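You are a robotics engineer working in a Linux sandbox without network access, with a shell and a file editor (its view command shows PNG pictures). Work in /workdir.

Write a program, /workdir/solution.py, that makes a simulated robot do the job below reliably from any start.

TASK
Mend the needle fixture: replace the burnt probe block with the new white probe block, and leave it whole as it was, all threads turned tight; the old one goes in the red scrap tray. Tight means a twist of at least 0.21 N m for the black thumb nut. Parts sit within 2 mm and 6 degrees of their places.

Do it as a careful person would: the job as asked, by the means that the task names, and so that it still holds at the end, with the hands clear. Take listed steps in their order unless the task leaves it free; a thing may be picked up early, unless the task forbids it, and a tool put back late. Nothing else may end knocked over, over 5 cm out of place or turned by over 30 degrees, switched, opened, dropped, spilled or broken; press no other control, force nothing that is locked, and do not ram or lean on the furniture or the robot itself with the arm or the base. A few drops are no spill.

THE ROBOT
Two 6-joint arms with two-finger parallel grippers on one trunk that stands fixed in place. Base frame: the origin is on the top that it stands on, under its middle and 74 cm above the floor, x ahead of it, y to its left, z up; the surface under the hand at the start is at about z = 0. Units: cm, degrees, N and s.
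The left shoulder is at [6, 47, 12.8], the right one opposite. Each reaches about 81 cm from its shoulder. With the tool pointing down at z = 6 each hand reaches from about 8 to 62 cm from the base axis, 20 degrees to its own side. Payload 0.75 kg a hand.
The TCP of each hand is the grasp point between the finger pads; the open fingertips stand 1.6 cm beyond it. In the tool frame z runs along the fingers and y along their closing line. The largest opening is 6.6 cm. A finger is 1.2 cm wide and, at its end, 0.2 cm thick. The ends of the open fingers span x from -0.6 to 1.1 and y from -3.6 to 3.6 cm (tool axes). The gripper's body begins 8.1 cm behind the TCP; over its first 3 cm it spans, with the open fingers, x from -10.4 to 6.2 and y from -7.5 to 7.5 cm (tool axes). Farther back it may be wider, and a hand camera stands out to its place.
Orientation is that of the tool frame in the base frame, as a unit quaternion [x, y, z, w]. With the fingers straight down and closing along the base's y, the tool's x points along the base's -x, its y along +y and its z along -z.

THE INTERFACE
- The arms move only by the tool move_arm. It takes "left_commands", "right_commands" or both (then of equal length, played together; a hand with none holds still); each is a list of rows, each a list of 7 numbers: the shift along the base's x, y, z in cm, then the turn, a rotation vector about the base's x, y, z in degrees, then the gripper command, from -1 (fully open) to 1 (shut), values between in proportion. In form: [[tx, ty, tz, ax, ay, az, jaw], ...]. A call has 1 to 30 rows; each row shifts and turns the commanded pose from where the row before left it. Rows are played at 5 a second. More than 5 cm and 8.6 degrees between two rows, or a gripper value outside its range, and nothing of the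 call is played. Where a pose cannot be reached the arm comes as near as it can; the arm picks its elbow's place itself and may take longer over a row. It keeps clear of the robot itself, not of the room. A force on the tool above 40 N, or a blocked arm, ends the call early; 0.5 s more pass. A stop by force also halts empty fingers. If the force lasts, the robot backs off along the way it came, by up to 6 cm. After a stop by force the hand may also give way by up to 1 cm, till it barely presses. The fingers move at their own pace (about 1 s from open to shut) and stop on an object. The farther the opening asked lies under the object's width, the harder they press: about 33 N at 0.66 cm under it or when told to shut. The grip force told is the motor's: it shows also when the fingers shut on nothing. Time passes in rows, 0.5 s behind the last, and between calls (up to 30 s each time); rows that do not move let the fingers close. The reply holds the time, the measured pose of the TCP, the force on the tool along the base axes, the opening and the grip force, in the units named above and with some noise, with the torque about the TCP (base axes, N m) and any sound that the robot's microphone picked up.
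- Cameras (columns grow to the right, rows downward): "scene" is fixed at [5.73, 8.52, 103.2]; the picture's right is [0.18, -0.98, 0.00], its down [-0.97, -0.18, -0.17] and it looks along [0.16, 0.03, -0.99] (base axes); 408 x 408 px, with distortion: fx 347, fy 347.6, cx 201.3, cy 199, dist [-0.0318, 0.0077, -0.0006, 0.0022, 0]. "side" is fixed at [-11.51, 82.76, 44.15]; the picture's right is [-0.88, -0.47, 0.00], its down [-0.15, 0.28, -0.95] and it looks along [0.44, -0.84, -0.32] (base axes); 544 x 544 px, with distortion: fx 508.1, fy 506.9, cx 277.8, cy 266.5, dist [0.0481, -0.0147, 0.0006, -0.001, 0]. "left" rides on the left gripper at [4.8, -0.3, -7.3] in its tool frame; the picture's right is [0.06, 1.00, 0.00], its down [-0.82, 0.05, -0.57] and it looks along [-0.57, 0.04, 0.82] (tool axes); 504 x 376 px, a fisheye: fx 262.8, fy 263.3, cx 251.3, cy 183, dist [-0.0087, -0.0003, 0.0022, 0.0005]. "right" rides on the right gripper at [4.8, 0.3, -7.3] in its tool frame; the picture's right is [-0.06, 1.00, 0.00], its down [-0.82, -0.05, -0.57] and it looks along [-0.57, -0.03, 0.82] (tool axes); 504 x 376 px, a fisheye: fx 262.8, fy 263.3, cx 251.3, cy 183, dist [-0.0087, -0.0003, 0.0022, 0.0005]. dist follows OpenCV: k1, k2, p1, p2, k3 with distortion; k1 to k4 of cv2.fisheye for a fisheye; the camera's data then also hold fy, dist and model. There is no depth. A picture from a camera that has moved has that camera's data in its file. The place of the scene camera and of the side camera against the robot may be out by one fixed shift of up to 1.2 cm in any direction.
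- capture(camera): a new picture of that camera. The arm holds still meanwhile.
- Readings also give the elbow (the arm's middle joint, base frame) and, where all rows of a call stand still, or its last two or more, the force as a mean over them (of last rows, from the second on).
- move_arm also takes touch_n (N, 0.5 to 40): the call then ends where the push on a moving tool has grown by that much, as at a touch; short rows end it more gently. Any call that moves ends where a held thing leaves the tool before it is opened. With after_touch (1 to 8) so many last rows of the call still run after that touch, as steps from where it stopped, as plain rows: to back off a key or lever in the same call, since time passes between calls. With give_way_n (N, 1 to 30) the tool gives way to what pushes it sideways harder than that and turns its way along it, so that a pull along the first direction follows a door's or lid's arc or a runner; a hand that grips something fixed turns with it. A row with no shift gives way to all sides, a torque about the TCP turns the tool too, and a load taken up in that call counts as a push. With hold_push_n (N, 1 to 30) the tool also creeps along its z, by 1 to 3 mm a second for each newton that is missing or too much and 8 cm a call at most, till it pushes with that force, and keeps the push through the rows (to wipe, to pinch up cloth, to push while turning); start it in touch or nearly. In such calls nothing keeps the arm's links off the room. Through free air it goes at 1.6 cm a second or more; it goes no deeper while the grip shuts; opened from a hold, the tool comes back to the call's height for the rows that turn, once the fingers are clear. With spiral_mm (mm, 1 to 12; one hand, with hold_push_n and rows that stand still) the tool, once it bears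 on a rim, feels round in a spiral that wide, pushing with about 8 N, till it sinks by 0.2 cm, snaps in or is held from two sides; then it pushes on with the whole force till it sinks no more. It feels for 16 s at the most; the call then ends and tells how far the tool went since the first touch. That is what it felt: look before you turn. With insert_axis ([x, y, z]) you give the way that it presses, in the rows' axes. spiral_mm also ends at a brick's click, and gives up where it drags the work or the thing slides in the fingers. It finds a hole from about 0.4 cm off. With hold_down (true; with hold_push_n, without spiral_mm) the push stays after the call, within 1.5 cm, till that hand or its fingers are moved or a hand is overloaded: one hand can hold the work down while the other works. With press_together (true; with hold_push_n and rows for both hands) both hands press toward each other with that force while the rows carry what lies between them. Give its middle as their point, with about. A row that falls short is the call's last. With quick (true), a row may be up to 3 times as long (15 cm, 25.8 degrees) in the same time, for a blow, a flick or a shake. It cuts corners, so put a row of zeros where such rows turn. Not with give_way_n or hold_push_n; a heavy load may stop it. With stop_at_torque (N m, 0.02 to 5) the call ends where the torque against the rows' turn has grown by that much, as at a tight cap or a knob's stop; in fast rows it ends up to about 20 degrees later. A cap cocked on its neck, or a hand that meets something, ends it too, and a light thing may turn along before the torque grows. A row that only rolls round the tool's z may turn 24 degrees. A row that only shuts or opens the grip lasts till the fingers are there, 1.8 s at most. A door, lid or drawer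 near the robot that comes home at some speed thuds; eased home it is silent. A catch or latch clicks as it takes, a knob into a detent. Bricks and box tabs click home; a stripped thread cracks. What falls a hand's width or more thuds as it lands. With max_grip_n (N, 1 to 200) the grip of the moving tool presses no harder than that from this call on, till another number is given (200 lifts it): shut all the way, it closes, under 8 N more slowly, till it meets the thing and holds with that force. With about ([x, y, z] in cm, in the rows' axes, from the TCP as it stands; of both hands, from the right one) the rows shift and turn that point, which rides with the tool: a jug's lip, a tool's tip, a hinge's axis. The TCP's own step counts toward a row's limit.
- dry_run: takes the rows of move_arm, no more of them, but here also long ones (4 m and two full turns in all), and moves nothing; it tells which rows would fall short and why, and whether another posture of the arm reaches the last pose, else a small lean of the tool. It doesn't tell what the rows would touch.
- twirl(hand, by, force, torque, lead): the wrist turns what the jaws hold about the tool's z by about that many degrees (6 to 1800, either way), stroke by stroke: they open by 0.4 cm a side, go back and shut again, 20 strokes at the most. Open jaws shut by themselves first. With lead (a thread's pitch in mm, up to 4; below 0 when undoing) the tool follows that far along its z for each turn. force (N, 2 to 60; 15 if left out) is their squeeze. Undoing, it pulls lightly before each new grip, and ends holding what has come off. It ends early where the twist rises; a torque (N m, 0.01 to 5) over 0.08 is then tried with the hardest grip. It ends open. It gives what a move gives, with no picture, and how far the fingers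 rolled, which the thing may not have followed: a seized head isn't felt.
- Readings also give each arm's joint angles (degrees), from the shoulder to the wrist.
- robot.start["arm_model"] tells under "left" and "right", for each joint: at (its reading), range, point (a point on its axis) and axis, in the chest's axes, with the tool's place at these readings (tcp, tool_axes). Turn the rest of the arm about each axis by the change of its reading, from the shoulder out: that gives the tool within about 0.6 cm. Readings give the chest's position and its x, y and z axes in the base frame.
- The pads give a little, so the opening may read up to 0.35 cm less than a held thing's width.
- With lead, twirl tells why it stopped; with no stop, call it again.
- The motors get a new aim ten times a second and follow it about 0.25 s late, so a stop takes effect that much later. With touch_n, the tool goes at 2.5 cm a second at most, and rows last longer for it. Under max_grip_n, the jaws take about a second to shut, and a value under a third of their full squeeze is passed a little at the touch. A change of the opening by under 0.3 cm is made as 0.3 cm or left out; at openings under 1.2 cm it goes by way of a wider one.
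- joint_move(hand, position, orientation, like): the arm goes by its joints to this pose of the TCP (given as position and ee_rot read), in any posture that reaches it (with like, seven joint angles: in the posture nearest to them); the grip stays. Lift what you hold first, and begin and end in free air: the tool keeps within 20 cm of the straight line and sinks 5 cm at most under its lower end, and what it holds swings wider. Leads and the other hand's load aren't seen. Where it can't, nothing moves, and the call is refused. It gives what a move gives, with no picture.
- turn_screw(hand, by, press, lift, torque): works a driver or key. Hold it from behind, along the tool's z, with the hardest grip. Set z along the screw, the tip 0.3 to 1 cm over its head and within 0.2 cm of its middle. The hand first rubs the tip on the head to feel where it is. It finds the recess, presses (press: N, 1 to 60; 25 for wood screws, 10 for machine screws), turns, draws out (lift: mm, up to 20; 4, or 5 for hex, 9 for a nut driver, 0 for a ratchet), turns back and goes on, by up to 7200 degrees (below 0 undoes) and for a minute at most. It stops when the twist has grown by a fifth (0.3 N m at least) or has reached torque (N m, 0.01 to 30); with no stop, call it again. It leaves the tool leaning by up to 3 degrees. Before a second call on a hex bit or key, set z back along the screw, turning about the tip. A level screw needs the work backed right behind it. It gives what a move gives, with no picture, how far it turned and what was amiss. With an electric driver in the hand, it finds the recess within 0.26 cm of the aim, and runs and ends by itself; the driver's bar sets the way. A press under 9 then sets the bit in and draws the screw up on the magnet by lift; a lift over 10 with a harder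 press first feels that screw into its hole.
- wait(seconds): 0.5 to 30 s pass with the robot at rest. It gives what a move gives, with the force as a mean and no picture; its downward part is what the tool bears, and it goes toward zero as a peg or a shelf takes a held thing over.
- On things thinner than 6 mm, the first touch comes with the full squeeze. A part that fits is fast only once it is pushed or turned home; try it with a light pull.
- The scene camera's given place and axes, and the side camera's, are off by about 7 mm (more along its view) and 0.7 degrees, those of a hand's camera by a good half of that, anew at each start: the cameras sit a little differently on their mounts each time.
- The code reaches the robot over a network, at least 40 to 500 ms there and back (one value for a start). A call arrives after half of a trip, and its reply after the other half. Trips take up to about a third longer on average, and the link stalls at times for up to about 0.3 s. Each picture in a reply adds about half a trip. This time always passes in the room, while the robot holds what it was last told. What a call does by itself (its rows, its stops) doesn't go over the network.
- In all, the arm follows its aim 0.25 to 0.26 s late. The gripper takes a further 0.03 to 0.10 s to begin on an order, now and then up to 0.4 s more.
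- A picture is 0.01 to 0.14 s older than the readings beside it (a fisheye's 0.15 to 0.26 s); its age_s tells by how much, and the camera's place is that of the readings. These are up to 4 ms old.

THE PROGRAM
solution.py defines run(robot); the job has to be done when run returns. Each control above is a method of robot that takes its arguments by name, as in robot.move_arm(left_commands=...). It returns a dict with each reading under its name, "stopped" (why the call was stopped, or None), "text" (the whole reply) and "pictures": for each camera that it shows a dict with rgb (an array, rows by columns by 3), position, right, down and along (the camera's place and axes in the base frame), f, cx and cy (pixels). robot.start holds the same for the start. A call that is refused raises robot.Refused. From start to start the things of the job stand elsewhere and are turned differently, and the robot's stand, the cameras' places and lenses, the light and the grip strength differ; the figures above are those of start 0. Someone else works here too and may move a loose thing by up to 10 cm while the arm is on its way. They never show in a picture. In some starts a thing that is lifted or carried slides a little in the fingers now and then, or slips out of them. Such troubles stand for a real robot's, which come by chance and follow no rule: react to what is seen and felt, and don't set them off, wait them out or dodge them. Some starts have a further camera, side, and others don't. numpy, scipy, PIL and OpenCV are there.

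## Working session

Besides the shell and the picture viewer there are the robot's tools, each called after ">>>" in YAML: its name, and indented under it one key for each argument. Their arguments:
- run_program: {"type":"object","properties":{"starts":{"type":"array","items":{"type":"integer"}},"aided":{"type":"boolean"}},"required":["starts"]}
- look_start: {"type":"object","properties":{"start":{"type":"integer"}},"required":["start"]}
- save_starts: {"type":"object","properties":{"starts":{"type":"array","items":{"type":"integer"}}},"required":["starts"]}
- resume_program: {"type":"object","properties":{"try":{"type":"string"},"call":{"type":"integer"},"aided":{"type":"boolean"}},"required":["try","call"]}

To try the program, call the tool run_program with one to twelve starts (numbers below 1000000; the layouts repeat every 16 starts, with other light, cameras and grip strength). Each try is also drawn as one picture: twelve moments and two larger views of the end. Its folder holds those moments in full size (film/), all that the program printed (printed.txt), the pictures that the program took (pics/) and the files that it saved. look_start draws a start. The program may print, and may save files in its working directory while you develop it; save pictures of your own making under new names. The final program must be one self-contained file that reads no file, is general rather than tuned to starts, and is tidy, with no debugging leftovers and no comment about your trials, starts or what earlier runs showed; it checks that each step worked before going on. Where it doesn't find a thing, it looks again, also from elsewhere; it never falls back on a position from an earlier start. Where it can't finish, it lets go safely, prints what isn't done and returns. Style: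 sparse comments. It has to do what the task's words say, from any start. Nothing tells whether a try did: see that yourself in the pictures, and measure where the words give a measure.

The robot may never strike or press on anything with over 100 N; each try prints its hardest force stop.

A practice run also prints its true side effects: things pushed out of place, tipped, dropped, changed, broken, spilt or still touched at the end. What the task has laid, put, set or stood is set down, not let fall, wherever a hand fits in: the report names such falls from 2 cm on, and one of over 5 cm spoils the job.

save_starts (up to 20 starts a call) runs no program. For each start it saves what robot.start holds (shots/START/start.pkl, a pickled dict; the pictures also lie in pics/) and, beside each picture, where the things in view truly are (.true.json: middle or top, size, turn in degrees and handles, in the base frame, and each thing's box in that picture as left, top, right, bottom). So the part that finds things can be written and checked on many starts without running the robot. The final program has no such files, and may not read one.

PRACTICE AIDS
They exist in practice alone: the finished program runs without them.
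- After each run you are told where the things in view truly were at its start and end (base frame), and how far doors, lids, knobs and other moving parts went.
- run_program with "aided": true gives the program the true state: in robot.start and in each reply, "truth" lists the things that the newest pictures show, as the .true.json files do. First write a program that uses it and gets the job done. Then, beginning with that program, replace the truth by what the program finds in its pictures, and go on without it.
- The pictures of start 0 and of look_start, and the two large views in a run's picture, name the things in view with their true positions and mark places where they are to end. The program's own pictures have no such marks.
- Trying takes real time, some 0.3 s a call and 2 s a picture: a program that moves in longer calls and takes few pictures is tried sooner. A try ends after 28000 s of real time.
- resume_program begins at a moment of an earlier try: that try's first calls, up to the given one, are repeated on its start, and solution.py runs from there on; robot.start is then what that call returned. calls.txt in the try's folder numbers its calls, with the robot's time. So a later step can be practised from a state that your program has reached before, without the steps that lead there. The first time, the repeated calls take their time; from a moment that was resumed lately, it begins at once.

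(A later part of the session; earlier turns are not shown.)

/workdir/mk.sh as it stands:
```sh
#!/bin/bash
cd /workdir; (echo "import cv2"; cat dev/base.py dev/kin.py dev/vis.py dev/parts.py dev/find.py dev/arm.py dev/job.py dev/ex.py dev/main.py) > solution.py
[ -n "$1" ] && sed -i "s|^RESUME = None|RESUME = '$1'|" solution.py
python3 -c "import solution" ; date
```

```bash
cd /workdir && ls dev tmp | head -120 && wc -l dev/*.py && cat tmp/st.sh
```

```text
dev:
an1.py
arm.py
base.py
dbg.py
dims2.py
e1.py
e10.py
e2.py
e3.py
e4.py
e5.py
e6.py
e7.py
e8.py
e9.py
ex.py
find.py
fing.pkl
fing.py
fing2.py
fixba.py
head.py
job.py
kin.py
main.py
off.py
old
parts.py
replay.py
rp.py
sub.py
t.py
tail.py
vis.py

tmp:
S15.pkl
a.png
ag.py
b.png
bb.py
ca1.py
ca2.py
ca3.py
ca4.py
ca5.py
col.py
dev_023
dev_026
dev_031
dev_037
dev_044
dev_048
dev_050
dev_054
dev_056
dev_065
dev_072
ed.py
ed1.py
ed2.py
ed3.py
ed4.py
final_a.py
final_b.py
final_c.py
final_c_check.py
final_d.py
final_e.py
final_f.py
final_g.py
final_h.py
final_i.py
final_j.py
fr.pkl
fx.py
fx_022_start60.pkl
fx_022_start61.pkl
fx_022_start62.pkl
fx_022_start63.pkl
fx_022_start64.pkl
fx_022_start67.pkl
fx_022_start68.pkl
fx_022_start71.pkl
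h1.py
h2.py
h3.py
held.pkl
held1.py
held2.py
held3.py
ins.py
keep.py
l.py
leaf.png
lean.py
mont.py
mv.py
near.py
near_hook.txt
now1.py
o.txt
o1.txt
o2.txt
obs.pkl
pf.py
pf2.py
pull.py
reach.py
red1.py
right0.png
rp
s1.py
s2.py
scan.py
scenes0.png
scenes1.png
scenes2.png
scenes3.png
    17 dev/an1.py
   285 dev/arm.py
    32 dev/base.py
    57 dev/dbg.py
    27 dev/dims2.py
    29 dev/e1.py
    61 dev/e10.py
    58 dev/e2.py
    41 dev/e3.py
    28 dev/e4.py
    48 dev/e5.py
    24 dev/e6.py
    31 dev/e7.py
    28 dev/e8.py
    64 dev/e9.py
    62 dev/ex.py
   126 dev/find.py
    25 dev/fing.py
    71 dev/fing2.py
    44 dev/fixba.py
    12 dev/head.py
  1079 dev/job.py
   114 dev/kin.py
   255 dev/main.py
    11 dev/off.py
   105 dev/parts.py
    31 dev/replay.py
    26 dev/rp.py
    10 dev/sub.py
    21 dev/t.py
    24 dev/tail.py
   234 dev/vis.py
  3080 total
cd /workdir; ./mk.sh >/dev/null; (python3 tmp/smalltest.py 074_start{0,1,2,3,4,5} 075_start{0,2,3} > tmp/o1.txt & python3 tmp/smalltest.py 075_start{4,6,7,8,9} > tmp/o2.txt; wait); cat tmp/o1.txt tmp/o2.txt > tmp/o.txt
awk '{k=$1 (($7==0)?" upright":" tilted"); c[k]++} END{for(k in c) print k, c[k]}' tmp/o.txt | sort
```

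```bash
cd /workdir && diff tmp/dev_072/job.py dev/job.py; for f in head kin vis parts find arm tail; do diff -q tmp/dev_072/$f.py dev/$f.py; done
```

```text
45,46c45,46
<     def box(self):
<         return level(self.pose), *self.size[:2], self.pose[2, 3] + self.size @ np.abs(self.pose[2, :3])
---
>     def box(self, T):
>         return level(T), *self.size[:2], T[2, 3] + self.size @ np.abs(T[2, :3])
117c117,130
<         return boxes + [part.box() for part in self.parts if part.state == 'lying' and part is not but]
---
>         return boxes + [part.box(part.pose) for part in self.parts if part.state == 'lying' and part is not but]
> 
>     def surroundings(self, part):
>         """The obstacles to a part, in detail for a small one that has fallen and may stand on or in them."""
>         if part is self.plate or not part.fallen:
>             return self.obstacles(part)
>         F = level(self.fixture)
>         boxes = self.obstacles()[:2] + [(F, 11, 5.2, BASE_TOP), (self.tray, 6.5, 5, TRAY_FLOOR)]
>         for k in (-1, 1):
>             boxes += [(F @ flat(5 * k, 0, 0, 0), 1.8, 1.3, 5.9), (F @ flat(STUD_X * k, 0, 0, 0), 0.3, 0.3, STUD_TOP),
>                       (self.tray @ flat(6.4 * k, 0, 0, 0), 0.1, 5, 2.8),
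>                       (self.tray @ flat(0, 4.9 * k, 0, 0), 6.5, 0.1, 2.8)]
>         others = [other for other in self.parts if other is not part and other.state != 'lost']
>         return boxes + [other.box(F @ other.seat if other.state == 'seated' else other.pose) for other in others]
220c233,234
<         return any(outside(T[:3, 3], box)[0] < 0.3 for box in self.obstacles(part))
---
>         gaps = (outside(T[:3, 3], box) for box in self.surroundings(part))
>         return any(beside < 0.3 and above < -0.9 for beside, above in gaps)
354,355c368,369
<         """A nut or a block that stands on the table."""
<         view, eye = sight.view, sight.eye
---
>         """A nut or a block that stands on the table or, after a slip, on something else."""
>         view, eye, (height, reach, yaws, terms) = sight.view, sight.eye, part.pattern
356a371,375
>         for box in self.surroundings(part):
>             if part.fallen and box[1] > 6 and box[2] > 2:
>                 pattern = height + box[3], reach, yaws, [term for term in terms if term[2] is not AROUND]
>                 tops = search(view, eye, pattern, box[0][:2, 3], 12, sight.mask, 8)
>                 found += [(raised(T, box[3]), 0.7 * score) for T, score in tops if outside(T[:3, 3], box)[0] < 0.5]
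358c377,385
<         sigma = [1.5, 1.5, 0.4, 0.025, 0.025, 0.01 if part.round else 0.3]
---
> 
>         def best_of(guesses, tilt):
>             fits, sigma = [], [1.5, 1.5, 0.4, tilt, tilt, 0.01 if part.round else 0.3]
>             for guess in guesses:
>                 fits.append(locate(view, part.shape, inv(eye) @ guess, sigma, sight.mask, reach=16, pivot=Z))
>                 if fits[-1].share > 0.9:
>                     break
>             return max(fits, key=lambda f: f.share * f.count)
> 
362,368c389,395
<             fits = []
<             for turn in [0] if part.round or T is part.pose else turns(180, 22.5):
<                 guess = flat(*T[:2, 3], 0, yaw_of(part.pose) + turn)
<                 fits.append(locate(view, part.shape, inv(eye) @ guess, sigma, sight.mask, reach=16))
<                 if fits[-1].share > 0.9:
<                     break
<             f = max(fits, key=lambda f: f.share * f.count)
---
>             spins = [0] if part.round or T is part.pose else turns(180, 22.5)
>             start = (T if perched(T) else level(T)) @ flat(0, 0, 0, yaw_of(part.pose) - yaw_of(T))
>             f = best_of([start @ flat(0, 0, 0, a) for a in spins], 0.025)
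>             if perched(T) and 0.4 < f.share < 0.9:
>                 tips = [nudge(0.25 * np.r_[0, 0, 0, np.cos(a), np.sin(a), 0], Z) for a in turns(360, 60)]
>                 tipped = best_of([eye @ f.pose @ tip for tip in tips], 0.15)
>                 f = tipped if tipped.share > f.share + 0.08 else f
370,371c397,399
<             clear = f.share > 0.7 and f.count > 30 and part.has_its_colour(view, f.pose)
<             if clear and not self.taken(eye @ f.pose, part):
---
>             least = 0.6 if T is part.pose and perched(T) else 0.7
>             clear = f.share > least and f.count > 30 and part.has_its_colour(view, f.pose)
>             if clear and lean(eye @ f.pose) < 27 and not self.taken(eye @ f.pose, part):
408c436
<             if part is not self.plate or not perched(part.pose):
---
>             if not (perched(part.pose) and (part is self.plate or lean(part.pose) > 7)):
417,419c445,446
<     def find(self, part):
<         """Looks for a part from ever farther away."""
<         part.state, part.aside, part.slant, last = 'lost', 0.0, 0.0, part.pose
---
>     def fell_home(self, part, least):
>         """Whether a block has slipped into its pocket, or a nut onto its stud."""
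421,433c448,461
<         if part is not self.plate and last is not None and np.hypot(*gap(last, seat)[:2]) < 3:
<             self.use(self.nearest(seat)).grip(OPENING)
<             if self.see_seated(self.over_seat(part, 4, 0 if part.round else None), part, (0, 0.4, 0.8)) is not None:
<                 part.state, part.fallen = 'seated', True
<                 return
< 
<         def guesses():
<             if last is not None:
<                 yield from ((last, roll) for roll in (0, 120, -120))
<             yield from ((T, 0) for T in self.scene_search(part)[:3])
<             yield from ((T, 0) for T in self.sweep(part.pattern) if part is self.plate or not self.taken(T, part))
< 
<         for T, roll in guesses():
---
>         if part is self.plate or np.hypot(*gap(part.pose, seat)[:2]) > 6:
>             return False
>         self.use(self.nearest(seat)).grip(OPENING)
>         sight = self.over_seat(part, 4, 0 if part.round else None)
>         offset = self.see_seated(sight, part, (0, 0.4, 0.8), least)
>         if offset is None or np.hypot(*offset[:2]) > 4 * (1 - least):
>             return False
>         if part.has_its_colour(sight.view, inv(sight.eye) @ self.fixture @ part.seat @ flat(*offset, 0)):
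>             part.state, part.fallen = 'seated', True
>         return part.state == 'seated'
> 
>     def look_for(self, part, poses, rolls=(0,)):
>         last = part.pose
>         for T, roll in ((T, roll) for T in poses for roll in rolls):
441c469
<                 return
---
>                 return True
446c474
<                 return
---
>                 return True
448c476,488
<         raise Snag(f'the {part.name} is not to be seen')
---
>         return False
> 
>     def find(self, part):
>         """Looks for a part from ever farther away."""
>         part.state, part.aside, part.slant = 'lost', 0.0, 0.0
>         if part.pose is not None:
>             if self.fell_home(part, 0.9) or self.look_for(part, [part.pose], (0, 120, -120)):
>                 return
>             if self.fell_home(part, 0.55):
>                 return
>         swept = (T for T in self.sweep(part.pattern) if part is self.plate or not self.taken(T, part))
>         if not (self.look_for(part, self.scene_search(part)[:3]) or self.look_for(part, swept)):
>             raise Snag(f'the {part.name} is not to be seen')
511c551
<         options, boxes = [], self.obstacles(part)
---
>         options, boxes = [], self.surroundings(part)
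584c624
<             bottom = part.box()[3] - PLATE_HEIGHT
---
>             bottom = part.box(part.pose)[3] - PLATE_HEIGHT
600a641,646
>     def held_squarely(self, part):
>         """Whether the grip lets the part go onto its seat; the fingertips must stay out of the pocket."""
>         in_hand = self.arm.in_hand
>         awry = part.endwise() or lean(in_hand) > 10 or inv(in_hand)[2, 3] < part.hold - 0.6
>         return not (part.aside or part.slant or part is self.new and awry)
> 
607c653
<             if not (part.aside or part.slant or part is self.new and (part.endwise() or lean(arm.in_hand) > 10)):
---
>             if self.held_squarely(part):
752a799,800
>         if part.state == 'lying' and part.fallen:
>             self.take(part, self.nearest(part.pose))
768,773c816,818
<         plate = self.plate
<         if plate.state == 'seated':
<             self.take_out(plate, 5.4)
<         elif plate.state == 'lying' and perched(plate.pose):
<             self.take(plate, self.nearest(self.fixture))
<         self.set_aside(plate)
---
>         if self.plate.state == 'seated':
>             self.take_out(self.plate, 5.4)
>         self.set_aside(self.plate)
781c826
<                     T = self.tray @ downward([x, y, self.old.hold + 0.4], turn)
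---
>                     T = self.tray @ downward([x, y, self.old.hold + TRAY_FLOOR], turn)
830c875
<         if self.sink(goal, 0.4) > 0.8:
---
>         if self.sink(goal, TRAY_FLOOR) > 0.8:
890c935,936
<         return offset is not None and offset[2] < 0.15
---
>         part.fallen = offset is None or offset[2] > 0.15
>         return not part.fallen
901c947
<         if lean(self.arm.in_hand) > 10:
---
>         if not self.held_squarely(part):
989c1035
<             arm.held, part.state, part.pose = None, 'lost', level(arm.pose @ arm.in_hand)
---
>             arm.held, part.state, part.fallen, part.pose = None, 'lost', True, level(arm.pose @ arm.in_hand)
1004c1050
<             if part.state == 'lost' and part.pose is not None:
---
>             if part.pose is not None and (part.state == 'lost' or part.state == 'seated' and part.fallen):
Files tmp/dev_072/parts.py and dev/parts.py differ
```

```bash
cd /workdir && sed -n 1,560p dev/job.py
```

```text
TRAVEL = 0.75
# twists as read, which takes in up to 0.09 N m of the wrist's friction
TIGHT, FIRM = 0.32, 0.36
MAST_BERTH = 16
SLANTS = 0, 0.3, 0.55
WASHED_OUT = 235
WORKPLACE, NEAREST, FARTHEST = np.array([22, 0]), -4, 44


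class Stuck(Exception):
    """The job can't be finished."""


class Part:
    """A part that is 'seated' in the fixture, 'held', 'lying' about, 'lost' or 'scrapped'."""

    def __init__(self, name, shape, pattern, tint, seat, size, hold, across):
        """`size` is half its length, half its width and its height; it is gripped `hold` above its foot."""
        self.name, self.shape, self.pattern, self.tint, self.seat = name, shape, pattern, tint, seat
        self.size, self.hold, self.across = np.array(size), hold, across
        self.round = size[0] == size[1]
        self.state, self.pose, self.home = 'seated', None, None
        self.turn = self.aside = self.slant = 0.0
        self.measured = self.fallen = False

    def gripped(self, turn, aside, slant):
        """The part as gripped another way: with the hand turned, aside on a rail of the plate, or slanting."""
        other = copy.copy(self)
        other.turn, other.aside, other.slant = turn, aside, slant
        return other

    def hand_pose(self, rise=0.0):
        return downward([0, self.aside, self.hold + rise], self.turn) @ nudge(np.r_[0, 0, 0, self.slant * Y], Z)

    def endwise(self):
        return not self.round and abs(np.sin(self.turn)) > 0.5

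    def width(self):
        """The opening that the fingers read when they grip it."""
        return RAIL_WIDTH if self.aside else self.across + 2 * (self.size[0] - self.size[1]) * self.endwise()

    def gape(self):
        return min(OPENING, self.width() + (1.2 if self.round or self.aside else 1.5))

    def box(self, T):
        return level(T), *self.size[:2], T[2, 3] + self.size @ np.abs(T[2, :3])

    def outline(self):
        return np.array([[x, y, 0] for x in np.linspace(-1, 1, int(self.size[0]) + 1) for y in (-1, 1)]) * self.size

    def has_its_colour(self, view, T):
        a = turns(360, 15)
        ring = np.c_[np.cos(a), np.sin(a)]
        ring = ring if self.round else ring / np.abs(ring).max(1)[:, None]
        rim = np.c_[ring * (self.size[:2] - 0.25), np.full(len(a), NUT_HEIGHT if self.round else BLOCK_HEIGHT)]
        return self.tint(colours(view, view.project(apply(T, rim)))).mean() > 0.2


def hand_points(width):
    """Points on the outside of the fingers and the gripper's body, in the tool frame; the +y side comes first."""
    w = width / 2
    finger = [[x, w + y, z] for x1, y, z in ((0.7, 0.3, 1.6), (1, 0.75, 0.5), (1.2, 1.2, -0.6), (1.5, 1.75, -1.5),
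                                             (1.8, 2.3, -2.5), (2.4, 4.2, -4)) for x in (-x1, x1)]
    body = [[x, 7.5, -8.1] for x in (-10.4, -6, -2, 2, 6.2)] + [[x, y, -8.1] for x in (-10.4, 7.5) for y in (0, 3.7)]
    side = np.array(finger + body)
    return np.vstack([side, side * [1, -1, 1]])


def outside(P, box):
    """How far points lie beside and above an upright box."""
    pose, half_x, half_y, height = box
    Q = apply(inv(pose), P)
    return np.linalg.norm(np.maximum(np.abs(Q[..., :2]) - [half_x, half_y], 0), axis=-1), P[..., 2] - height


def room(P, boxes):
    """Least distance between the boxes and each set of points."""
    gaps = (outside(P, box) for box in boxes)
    return np.min([np.hypot(beside, np.maximum(above, 0)).min(-1) for beside, above in gaps], axis=0)


def perched(T):
    """Whether a part with this pose lies on something other than the table alone."""
    return T[2, 3] > 0.9 or lean(T) > 4


def placed(points, spots, yaw):
    return spots[:, None] + points @ rot([0, 0, yaw]).T


class Job:
    def __init__(self, link):
        self.link = link
        self.arms = [Arm(link, hand) for hand in ('left', 'right')]
        self.arm = None
        top, pocket = flat(0, 0, BASE_TOP, 0), flat(0, 0, POCKET_FLOOR, 0)
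        studs = [flat(x, 0, NUT_SEAT, 0) for x in (-STUD_X, STUD_X)]
        self.nuts = [Part('thumb nut', nut_shape(), NUT_PATTERN, black, stud, (1.5, 1.5, 1.6), 2.2, 2.87)
                     for stud in studs]
        self.plate = Part('guide plate', add_plate(Shape(), 0), PLATE_PATTERN, green, top, (10, 2.7, 2.6), 2.4, 5.35)
        self.old = Part('burnt block', block_shape(), BURNT_PATTERN, brown, pocket, (1.8, 1.3, 4.1), 3.3, 2.5)
        self.new = Part('white block', block_shape(), WHITE_PATTERN, cream, pocket, (1.8, 1.3, 4.1), 3.3, 2.5)
        self.new.state = 'lost'
        self.parts = self.nuts + [self.plate, self.old, self.new]
        self.fixture = self.tray = self.table = None
        self.scene_shift = np.zeros(3)
        self.undisturbed, self.loosened, self.blocked = set(), False, []

    # Moving about

    def obstacles(self, but=None):
        boxes = [(np.eye(4), 4.5, 4.5, 9), (np.eye(4), 2.5, 2.5, 100)]
        if self.fixture is not None:
            boxes += [(level(self.fixture), 11, 5.2, 3.3), (level(self.fixture), 10.3, 2.7, 8)]
        if self.tray is not None and but != 'tray':
            boxes.append((self.tray, 6.5, 5, 4.5 if self.old.state == 'scrapped' else 2.8))
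        return boxes + [part.box(part.pose) for part in self.parts if part.state == 'lying' and part is not but]

    def surroundings(self, part):
        """The obstacles to a part, in detail for a small one that has fallen and may stand on or in them."""
        if part is self.plate or not part.fallen:
            return self.obstacles(part)
        F = level(self.fixture)
        boxes = self.obstacles()[:2] + [(F, 11, 5.2, BASE_TOP), (self.tray, 6.5, 5, TRAY_FLOOR)]
        for k in (-1, 1):
            boxes += [(F @ flat(5 * k, 0, 0, 0), 1.8, 1.3, 5.9), (F @ flat(STUD_X * k, 0, 0, 0), 0.3, 0.3, STUD_TOP),
                      (self.tray @ flat(6.4 * k, 0, 0, 0), 0.1, 5, 2.8),
                      (self.tray @ flat(0, 4.9 * k, 0, 0), 6.5, 0.1, 2.8)]
        others = [other for other in self.parts if other is not part and other.state != 'lost']
        return boxes + [other.box(F @ other.seat if other.state == 'seated' else other.pose) for other in others]

    def clear_height(self, T):
        """The least height at which the hand and its load pass over everything at this place."""
        arm = self.arm
        points = hand_points(arm.width)
        if arm.held:
            points = np.vstack([points, apply(arm.in_hand, arm.held.outline())])
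        P = apply(T, points)
        rises = [1.8 - P[:, 2].min()]
        for box in self.obstacles()[2:]:
            beside, above = outside(P, box)
            rises += list(1.0 - above[beside < 2])
        return T[2, 3] + max(rises)

    def travel(self, goal):
        """Goes to a pose over the things on the table and round the camera mast."""
        arm = self.arm
        goal, here = arm.within_reach(goal), arm.pose

        def outward(T):
            T = arm.eased(T, 20, max(14 - T[2, 3], 0))
            wrist = hanging(T)[:2]
            T[:2, 3] += wrist * max(MAST_BERTH / np.linalg.norm(wrist) - 1, 0)
            return T

        path = [here] + arm.line(goal, 2.5)
        if np.linalg.norm(gap(goal, here) * [1, 1, 0, 0, 0, 15]) > 5:
            path = [here] + stepped([here] + [outward(T) for T in path[1:]] + [goal])
        sag = min(0.15 * np.hypot(*gap(goal, here)[:2]), 2.5)
        need = np.array([max(T[2, 3], self.clear_height(T) + sag) for T in path])
        xy = np.array([T[:2, 3] for T in path])
        heights = (need - 1.5 * np.linalg.norm(xy[:, None] - xy, axis=2)).max(1)
        path = stepped([here] + [raised(T, z - T[2, 3]) for T, z in zip(path, heights)] + [goal])
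        if path:
            arm.follow(path)

    def viewpoint(self, T):
        """The pose moved clear of the camera mast and of the things on the table."""
        T = self.arm.leaned(self.arm.eased(T))
        away = np.arctan2(T[1, 3], T[0, 3])
        while room(apply(T, hand_points(self.arm.width)), self.obstacles()[:2]) < 3:
            T = flat(0.4 * np.cos(away), 0.4 * np.sin(away), 0, 0) @ T
        return raised(T, max(self.clear_height(T) - T[2, 3], 0))

    def look_from(self, p, roll=0):
        self.travel(self.viewpoint(self.arm.facing(p, roll)))
        return Sight(self.arm)

    def park(self):
        if self.arm:
            self.travel(self.arm.facing([28, self.arm.side * 43, 17]))
        self.arm = None

    def use(self, arm):
        if self.arm not in (None, arm):
            self.park()
        self.arm = arm
        return arm

    def nearest(self, T):
        return min(self.arms, key=lambda arm: arm.distance(T[:3, 3]))

    # Looking

    def from_above(self):
        view = View(self.link.capture(camera='scene')['pictures']['scene'])
        return view, flat(*self.scene_shift, 0) @ view.given

    def scene(self):
        """Takes the hands out of the way and looks from above."""
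        self.park()
        return self.from_above()

    def scene_search(self, part):
        view, eye = self.scene()
        if np.median(view.rgb) > WASHED_OUT:
            return []
        bare = BareTable(view, eye)
        found = search(view, eye, part.pattern, WORKPLACE, 42, keep=8)
        found = [(T, score, bare.around(T[:3, 3], 4.5)) for T, score in found]
        found = [f for f in found if part is self.plate or (f[2] > 0.3 and not self.taken(f[0], part))]
        return [f[0] for f in sorted(found, key=lambda f: -f[1] - 0.5 * f[2])]

    def sweep(self, pattern):
        """Yields what the hands' cameras find of a pattern, all over the table."""
        for roll in (0, 90, -90):
            for x, y in ((24, 9), (24, 27), (10, 21), (12, 33), (24, -9), (24, -27), (10, -21), (12, -33)):
                self.use(self.nearest(flat(x, y, 0, 0)))
                sight = self.look_from([x, y, 17], roll)
                found = search(sight.view, sight.eye, pattern, np.array([x, y]), 17, sight.mask)
                note('sweep', x, y, roll, [(T[:2, 3], score) for T, score in found])
                yield from (T for T, score in found if score > 0.45)

    def spot(self, pattern, name, picture):
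        found = search(*picture, pattern, WORKPLACE, 42)
        pose = found[0][0] if found and found[0][1] > 0.5 else next(self.sweep(pattern), None)
        if pose is None:
            raise Snag(f'the {name} is not to be seen')
        return pose

    def taken(self, T, part):
        """Whether something else is known to stand at this place."""
        gaps = (outside(T[:3, 3], box) for box in self.surroundings(part))
        return any(beside < 0.3 and above < -0.9 for beside, above in gaps)

    def finger_views(self):
        """Yields pictures of the open fingers, each against other ground."""
        arm = self.arm
        yield View(self.link.start['pictures'][arm.hand])
        for x, y, roll in ((24, 30, 0), (26, 16, 40), (30, 42, -40)):
            yield self.look_from([x, arm.side * y, 17], arm.side * roll).view

    def survey(self):
        for arm in self.arms:
            self.use(arm)
            if not any(arm.calibrate(view) for view in self.finger_views()):
                raise Snag(f'the {arm.hand} camera does not show the fingers')
        view, eye = self.scene()
        self.fixture = self.spot(SHUT_PATTERN, 'fixture', (view, eye))
        self.tray = self.spot(TRAY_PATTERN, 'scrap tray', (view, eye))
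        roughly = self.fixture
        for arm in sorted(self.arms, key=lambda arm: -arm.distance(self.fixture[:3, 3])):
            self.use(arm)
            self.study_fixture()
        beliefs = [(arm.anchor, arm.cov[6:, 6:]) for arm in self.arms]
        if np.hypot(*(beliefs[0][0] - beliefs[1][0])[:2]) < 4:
            for arm, belief in zip(self.arms, beliefs[::-1]):
                arm.agree(*belief)
            self.fixture = flat(*self.arm.anchor[:2], 0, self.arm.anchor[2])
        shift = np.r_[self.fixture[:2, 3] - roughly[:2, 3], 0]
        if np.linalg.norm(shift) < 4:
            self.scene_shift = self.scene_shift + shift
            self.tray, eye = flat(*shift, 0) @ self.tray, flat(*shift, 0) @ eye
        self.table = BareTable(view, eye)
        note('survey', self.fixture, self.tray, self.scene_shift)

    def study_fixture(self):
        """Looks at the fixture from a few places, which also shows how the arm's readings are off."""
        arm, seen = self.arm, 0
        for back, z, roll in ((3, 16, 0), (10, 12, 25), (6, 19, -30), (0, 14, 70)):
            p = self.fixture[:3, 3]
            way = arm.bearing(p)
            seen += self.see_fixture(self.look_from([p[0] - back * np.cos(way), p[1] - back * np.sin(way), z], roll))
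            if seen == 2:
                return
        if not seen:
            self.fixture = self.alike(self.spot(self.fixture_patterns()[0], 'fixture', self.scene()))
            self.use(arm)
            raise Snag('the fixture was not where it was expected')

    def fixture_patterns(self):
        return {'seated': [SHUT_PATTERN], 'lost': [OPEN_PATTERN, SHUT_PATTERN]}.get(self.plate.state, [OPEN_PATTERN])

    def occluders(self, sight):
        arm = sight.arm
        return [(arm.held.shape, inv(arm.mount) @ arm.in_hand)] if arm.held else []

    def alike(self, T):
        """The fixture looks much the same turned half round; this picks the way it is known to stand."""
        return min((T, T @ flat(0, 0, 0, np.pi)), key=lambda T: abs(wrap(yaw_of(T) - yaw_of(self.fixture))))

    def see_fixture(self, sight):
        arm, shut = sight.arm, self.plate.state in ('seated', 'lost')
        known, others = arm.cov is not None, self.occluders(sight)
        sigma = [0.7, 0.7, 0.1, 0.004, 0.004, 0.05] if known else [2, 2, 2, 0.08, 0.08, 0.1]

        def guesses():
            hand = flat(*arm.pose[:2, 3], 0, 0)
            for play in (0, 0.08, -0.08) if known else ():
                yield hand @ flat(0, 0, 0, play) @ inv(hand) @ self.fixture
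            for pattern in self.fixture_patterns():
                for T, _ in search(sight.view, sight.eye, pattern, self.fixture[:2, 3], 13, sight.mask, 2):
                    yield self.alike(T)

        fits = []
        for guess in guesses():
            T = inv(sight.eye) @ guess
            shape = fixture_shape(shut, self.plate.state == 'lost')
            f = locate(sight.view, shape, T, sigma, sight.mask, others, 22 if known else 30)
            if shut and self.loosened:
                f = fit(sight.view, fixture_shape(shut, True), T, sigma, sight.mask, others, (5, 3, 2, 2), start=f.pose)
            if f.share > 0.65 and f.count > (40 if known else 80):
                fits.append(f)
                if f.share > 0.8:
                    break
            note('SEE POOR', f.count, f.share)
        if fits:
            f = max(fits, key=lambda f: f.count * f.share)
            arm.learn(f.pose, arm.hand in self.undisturbed)
            self.undisturbed.add(arm.hand)
            self.fixture = sight.eye @ f.pose
            note('see', f.count, f.share, self.fixture, f.spread[:3])
        return bool(fits)

    def look_at_fixture(self):
        sight = Sight(self.arm)
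        if self.arm.held:
            self.see_held(sight)
        if not self.see_fixture(sight):
            raise Snag('the fixture is not in sight')
        return sight

    def see_held(self, sight):
        """Measures how the load sits in the fingers."""
        arm, part = sight.arm, sight.arm.held
        guess, pivot = inv(arm.mount) @ arm.in_hand, apply(part.hand_pose(), Z)
        axes = [1, 0, 2, 4, 3, 5] if part.endwise() else range(6)
        sigma = np.take([0.4, 0.2, 0.4, 0.001, 0.06 if part is self.plate else 0.001, 0.004], axes)
        f = locate(sight.view, part.shape, guess, sigma, sight.mask, reach=16, pivot=pivot)
        if f.share < 0.8:
            sigma = np.take([0.6, 0.1, 0.6, 0.01, 0.2, 0.01], axes)
            slants = [np.take([0, 0, 0, 0, a, 0], axes) for a in (0, 0.3, -0.3)]
            fits = [locate(sight.view, part.shape, guess @ nudge(d, pivot), sigma, sight.mask, reach=24, pivot=pivot)
                    for d in slants]
            tipped = max(fits, key=lambda f: f.count * f.share)
            note('tipped', f.share, tipped.share)
            f = tipped if tipped.share > f.share + 0.1 and tipped.count > f.count else f
        note('held', f.count, f.share, dg(gap(inv(arm.mount @ f.pose), part.hand_pose())))
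        in_hand = arm.mount @ f.pose
        if f.share < 0.5 or lean(part.hand_pose() @ in_hand) > 20 or abs(apply(in_hand, pivot)[1]) > 0.25:
            raise Snag(f'the {part.name} has shifted in the fingers')
        arm.in_hand = in_hand

    def see_seated(self, sight, part, rises, least=0.55):
        """Where a part sits against its seat on the fixture, or None where it isn't seen there."""
        seat = inv(sight.eye) @ self.fixture @ part.seat
        sigma = [0.12, 0.12, 1.5, 0.002, 0.002, 0.002] if part.round else [0.15, 0.15, 1.5, 0.02, 0.02, 0.02]
        starts = [seat @ flat(0, 0, z, 0) for z in rises]
        fits = [fit(sight.view, part.shape, seat, sigma, sight.mask, reaches=(6, 4, 3, 2, 2), start=T) for T in starts]
        if max(f.share for f in fits) < 0.7:
            sigma[:3] = 0.4, 0.4, 0.15
            fits += [locate(sight.view, part.shape, T, sigma, sight.mask, reach=14) for T in starts]
        f = max(fits, key=lambda f: f.count * f.share)
        note('seated', f.count, f.share, dg(gap(inv(seat) @ f.pose, np.eye(4))))
        return (inv(seat) @ f.pose)[:3, 3] if f.share > least and f.count > 20 else None

    def fit_small(self, sight, part):
        """A nut or a block that stands on the table or, after a slip, on something else."""
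        view, eye, (height, reach, yaws, terms) = sight.view, sight.eye, part.pattern
        found = search(view, eye, part.pattern, part.pose[:2, 3], 14, sight.mask, 4)
        for box in self.surroundings(part):
            if part.fallen and box[1] > 6 and box[2] > 2:
                pattern = height + box[3], reach, yaws, [term for term in terms if term[2] is not AROUND]
                tops = search(view, eye, pattern, box[0][:2, 3], 12, sight.mask, 8)
                found += [(raised(T, box[3]), 0.7 * score) for T, score in tops if outside(T[:3, 3], box)[0] < 0.5]
        found.sort(key=lambda c: 0.01 * np.linalg.norm(c[0][:2, 3] - part.pose[:2, 3]) - c[1])

        def best_of(guesses, tilt):
            fits, sigma = [], [1.5, 1.5, 0.4, tilt, tilt, 0.01 if part.round else 0.3]
            for guess in guesses:
                fits.append(locate(view, part.shape, inv(eye) @ guess, sigma, sight.mask, reach=16, pivot=Z))
                if fits[-1].share > 0.9:
                    break
            return max(fits, key=lambda f: f.share * f.count)

        for T in [part.pose] * part.measured + [T for T, _ in found]:
            if self.taken(T, part):
                continue
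            spins = [0] if part.round or T is part.pose else turns(180, 22.5)
            start = (T if perched(T) else level(T)) @ flat(0, 0, 0, yaw_of(part.pose) - yaw_of(T))
            f = best_of([start @ flat(0, 0, 0, a) for a in spins], 0.025)
            if perched(T) and 0.4 < f.share < 0.9:
                tips = [nudge(0.25 * np.r_[0, 0, 0, np.cos(a), np.sin(a), 0], Z) for a in turns(360, 60)]
                tipped = best_of([eye @ f.pose @ tip for tip in tips], 0.15)
                f = tipped if tipped.share > f.share + 0.08 else f
            note('small', part.name, f.count, f.share, eye @ f.pose)
            least = 0.6 if T is part.pose and perched(T) else 0.7
            clear = f.share > least and f.count > 30 and part.has_its_colour(view, f.pose)
            if clear and lean(eye @ f.pose) < 27 and not self.taken(eye @ f.pose, part):
                return f
        return None

    def fit_loose_plate(self, sight):
        """The plate on the table or, after a slip, slanting on top of other things."""
        view, eye, plate = sight.view, sight.eye, self.plate
        slants = [(0, 0), (0, 0.14), (0, -0.14), (0, 0.3), (0, -0.3), (0.35, 0), (-0.35, 0)]

        def guesses():
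            if plate.measured:
                yield plate.pose
            for rise in (0, 3, 5.5, 1.5, 7):
                pattern = PLATE_HEIGHT + rise, *plate.pattern[1:]
                for T, _ in search(view, eye, pattern, plate.pose[:2, 3], 14, sight.mask, 2):
                    T = flat(*T[:2, 3], rise, yaw_of(plate.pose) + wrap(2 * (yaw_of(T) - yaw_of(plate.pose))) / 2)
                    for slant in slants if rise else slants[:1]:
                        yield T @ nudge(np.array([0, 0, 0, *slant, 0]), PLATE_HEIGHT * Z)

        best = None
        for T in guesses():
            sigma = [1.5, 1.5, 1, 0.2, 0.15, 0.3] if perched(T) else [1.5, 1.5, 0.4, 0.025, 0.025, 0.3]
            f = locate(view, plate.shape, inv(eye) @ T, sigma, sight.mask, reach=16, pivot=PLATE_HEIGHT * Z)
            least = best.share if best else 0.82 if perched(eye @ f.pose) else 0.7
            # a plate on its back fits as one that is sunk into the table
            if f.count > 60 and f.share > least and (eye @ f.pose)[2, 3] > -0.8:
                best = f
                note('plate', f.count, f.share, eye @ f.pose)
                if f.share > 0.85:
                    break
        return best

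    def see_loose(self, sight, part):
        """Looks for a part round where it was last known, and updates its pose."""
        f = self.fit_loose_plate(sight) if part is self.plate else self.fit_small(sight, part)
        if f:
            part.pose, part.state, part.measured = sight.eye @ f.pose, 'lying', True
            if not (perched(part.pose) and (part is self.plate or lean(part.pose) > 7)):
                part.pose = raised(level(part.pose), part.pose[2, 3])
        return bool(f)

    def see_scrapped(self, sight):
        found = search(sight.view, sight.eye, SCRAP_PATTERN, self.tray[:2, 3], 5, sight.mask, 2)
        note('scrapped?', [(apply(inv(self.tray), T[:3, 3]), score) for T, score in found])
        return any(score > 0.5 and outside(T[:3, 3], (self.tray, 4.9, 3.4, 0))[0] == 0 for T, score in found)

    def fell_home(self, part, least):
        """Whether a block has slipped into its pocket, or a nut onto its stud."""
        seat = self.fixture @ part.seat
        if part is self.plate or np.hypot(*gap(part.pose, seat)[:2]) > 6:
            return False
        self.use(self.nearest(seat)).grip(OPENING)
        sight = self.over_seat(part, 4, 0 if part.round else None)
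        offset = self.see_seated(sight, part, (0, 0.4, 0.8), least)
        if offset is None or np.hypot(*offset[:2]) > 4 * (1 - least):
            return False
        if part.has_its_colour(sight.view, inv(sight.eye) @ self.fixture @ part.seat @ flat(*offset, 0)):
            part.state, part.fallen = 'seated', True
        return part.state == 'seated'

    def look_for(self, part, poses, rolls=(0,)):
        last = part.pose
        for T, roll in ((T, roll) for T in poses for roll in rolls):
            if not NEAREST < T[0, 3] < FARTHEST or self.nearest(T).distance(T[:3, 3]) < 12:
                continue
            self.use(self.arm if self.arm and self.arm.gets_to(T[:3, 3]) else self.nearest(T))
            ahead = min(T[0, 3], self.fixture[0, 3] + 5)
            sight = self.look_from([ahead, T[1, 3], 18 if part is self.plate else 15], roll)
            if part is self.old and outside(T[:3, 3], (self.tray, 6.5, 5, 0))[0] < 4 and self.see_scrapped(sight):
                part.state = 'scrapped'
                return True
            part.pose, part.measured = T, False
            if self.see_loose(sight, part):
                if part is self.plate and self.lies_on_seat(part):
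                    part.state = 'seated'
                return True
            part.pose = last
        return False

    def find(self, part):
        """Looks for a part from ever farther away."""
        part.state, part.aside, part.slant = 'lost', 0.0, 0.0
        if part.pose is not None:
            if self.fell_home(part, 0.9) or self.look_for(part, [part.pose], (0, 120, -120)):
                return
            if self.fell_home(part, 0.55):
                return
        swept = (T for T in self.sweep(part.pattern) if part is self.plate or not self.taken(T, part))
        if not (self.look_for(part, self.scene_search(part)[:3]) or self.look_for(part, swept)):
            raise Snag(f'the {part.name} is not to be seen')

    def lies_on_seat(self, part):
        T = inv(self.fixture @ part.seat) @ part.pose
        return np.linalg.norm(T[:3, 3]) < 1 and abs(np.sin(yaw_of(T))) < 0.1 and lean(T) < 3

    def see_tray(self):
        """Updates the tray's pose; tells the doubt that is left, which is large where its ends are out of sight."""
        sight = Sight(self.arm)
        self.see_held(sight)
        found = [T for T, _ in search(sight.view, sight.eye, TRAY_PATTERN, self.tray[:2, 3], 13, sight.mask, 1)]
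        sigma = [2, 2, 0.4, 0.02, 0.02, 0.2]
        for T in [self.tray] + found + [pose_of(self.tray[:3, :3], T[:3, 3]) for T in found]:
            f = locate(sight.view, tray_shape(), inv(sight.eye) @ T, sigma, sight.mask, self.occluders(sight), 40)
            note('tray', f.count, f.share, sight.eye @ f.pose, f.spread[:2])
            if f.share > 0.72 and f.count > 30:
                self.tray = level(sight.eye @ f.pose)
                return f.spread[:2].max()
        return np.inf

    # Taking up and setting down

    def free_spot(self, part, arms):
        """A pose on the bare table for the part, where these arms have room to grip it."""
        here = self.arm.pose @ self.arm.in_hand
        spots = np.array([[x, y, 0] for x in np.arange(4, 40, 1.0) for y in np.arange(-38, 38, 1.0)])
        spots = spots[np.all([arm.reaches(spots + 12 * Z) & (arm.distance(spots) > 24) for arm in arms], 0)]
        boxes, now, best = self.obstacles() + self.blocked, BareTable(*self.from_above()), (np.inf, None)
        cost = 0.1 * np.linalg.norm(spots[:, :2] - here[:2, 3], axis=1)
        if len(arms) == 1:
            cost += 10 * np.all([arm.distance(spots) < 60 for arm in self.arms], 0)
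        hand = apply(part.hand_pose(), hand_points(part.gape() + 0.6))
        for turn in np.radians(np.arange(-90, 91, 15)):
            yaw = yaw_of(here) + turn
            foot = placed(part.outline(), spots, yaw)
            wide = placed(part.outline() * (1 + 2.5 / part.size) * [1, 1, 0], spots, yaw)
            space = np.minimum(room(foot, boxes), room(placed(hand, spots, yaw), boxes) + 0.5)
            wrist = spots + rot([0, 0, yaw]) @ hanging(part.hand_pose(8.5))
            roll = np.abs(wrap(yaw + part.turn - self.arm.bearing(spots)))
            total = cost + abs(turn) + 3 * np.maximum(4.5 - space, 0) ** 2 + 25 * (self.table.margin(wide) == 0).mean(1)
            total += 2 * np.maximum(2.5 - now.margin(foot).min(1), 0) + 2 * self.arm.cramp(wrist)
            both = np.array([spots, wrist])[..., :2]
            total += np.maximum(MAST_BERTH - np.linalg.norm(both, axis=2).min(0), 0)
            total += np.maximum(both[..., 0].max(0) - self.fixture[0, 3] + 3, 0)
            total[(space < 1) | (roll > 2.4) | ~self.arm.reaches(wrist)] = np.inf
            if total.min() < best[0]:
                best = total.min(), flat(*spots[total.argmin()], yaw)
        if best[1] is None:
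            raise Stuck(f'there is no room on the table for the {part.name}')
        note('spot', part.name, best[0], best[1])
        return best[1]

    def grasp(self, arm, part):
        """The best grip for taking a part off the table, with the hand's opening and pose; None if out of reach."""
        if not arm.gets_to(part.pose[:3, 3]):
            return None
        if part is self.plate:
            grips = [(part.turn + turn, aside) for turn in turns(360, 180) for aside in (0, RAIL_Y, -RAIL_Y)]
        elif part.round:
            grips = [(heading(arm.pose) - yaw_of(part.pose) + turn, 0) for turn in turns(360, 30)]
        else:
            grips = [(part.turn + turn, 0) for turn in turns(360, 90)]
        slants = SLANTS if part is not self.plate and arm.crowding(part.pose[:3, 3] + 6 * Z) else (0,)
        options, boxes = [], self.surroundings(part)
        for turn, aside, slant in ((*grip, slant) for grip in grips for slant in slants):
            trial = part.gripped(turn, aside, slant)
            T, gape = part.pose @ trial.hand_pose(), trial.gape()
            sides = np.minimum(room(apply(T, hand_points(gape)).reshape(2, -1, 3), boxes), 1.2)
            play = (gape - trial.width()) / 2 - 0.35
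            T = T @ flat(0, np.clip((sides[0] - sides[1]) / 2, -play, play), 0, 0)
            space = room(apply(T, hand_points(gape)), boxes)
            cost = abs(arm.roll(T) - arm.roll(arm.pose)) + 2 * max(2 - space, 0) + 20 * max(0.4 - space, 0)
            cost += 6 * trial.endwise() + 20 * (part is self.plate and turn != part.turn)
```

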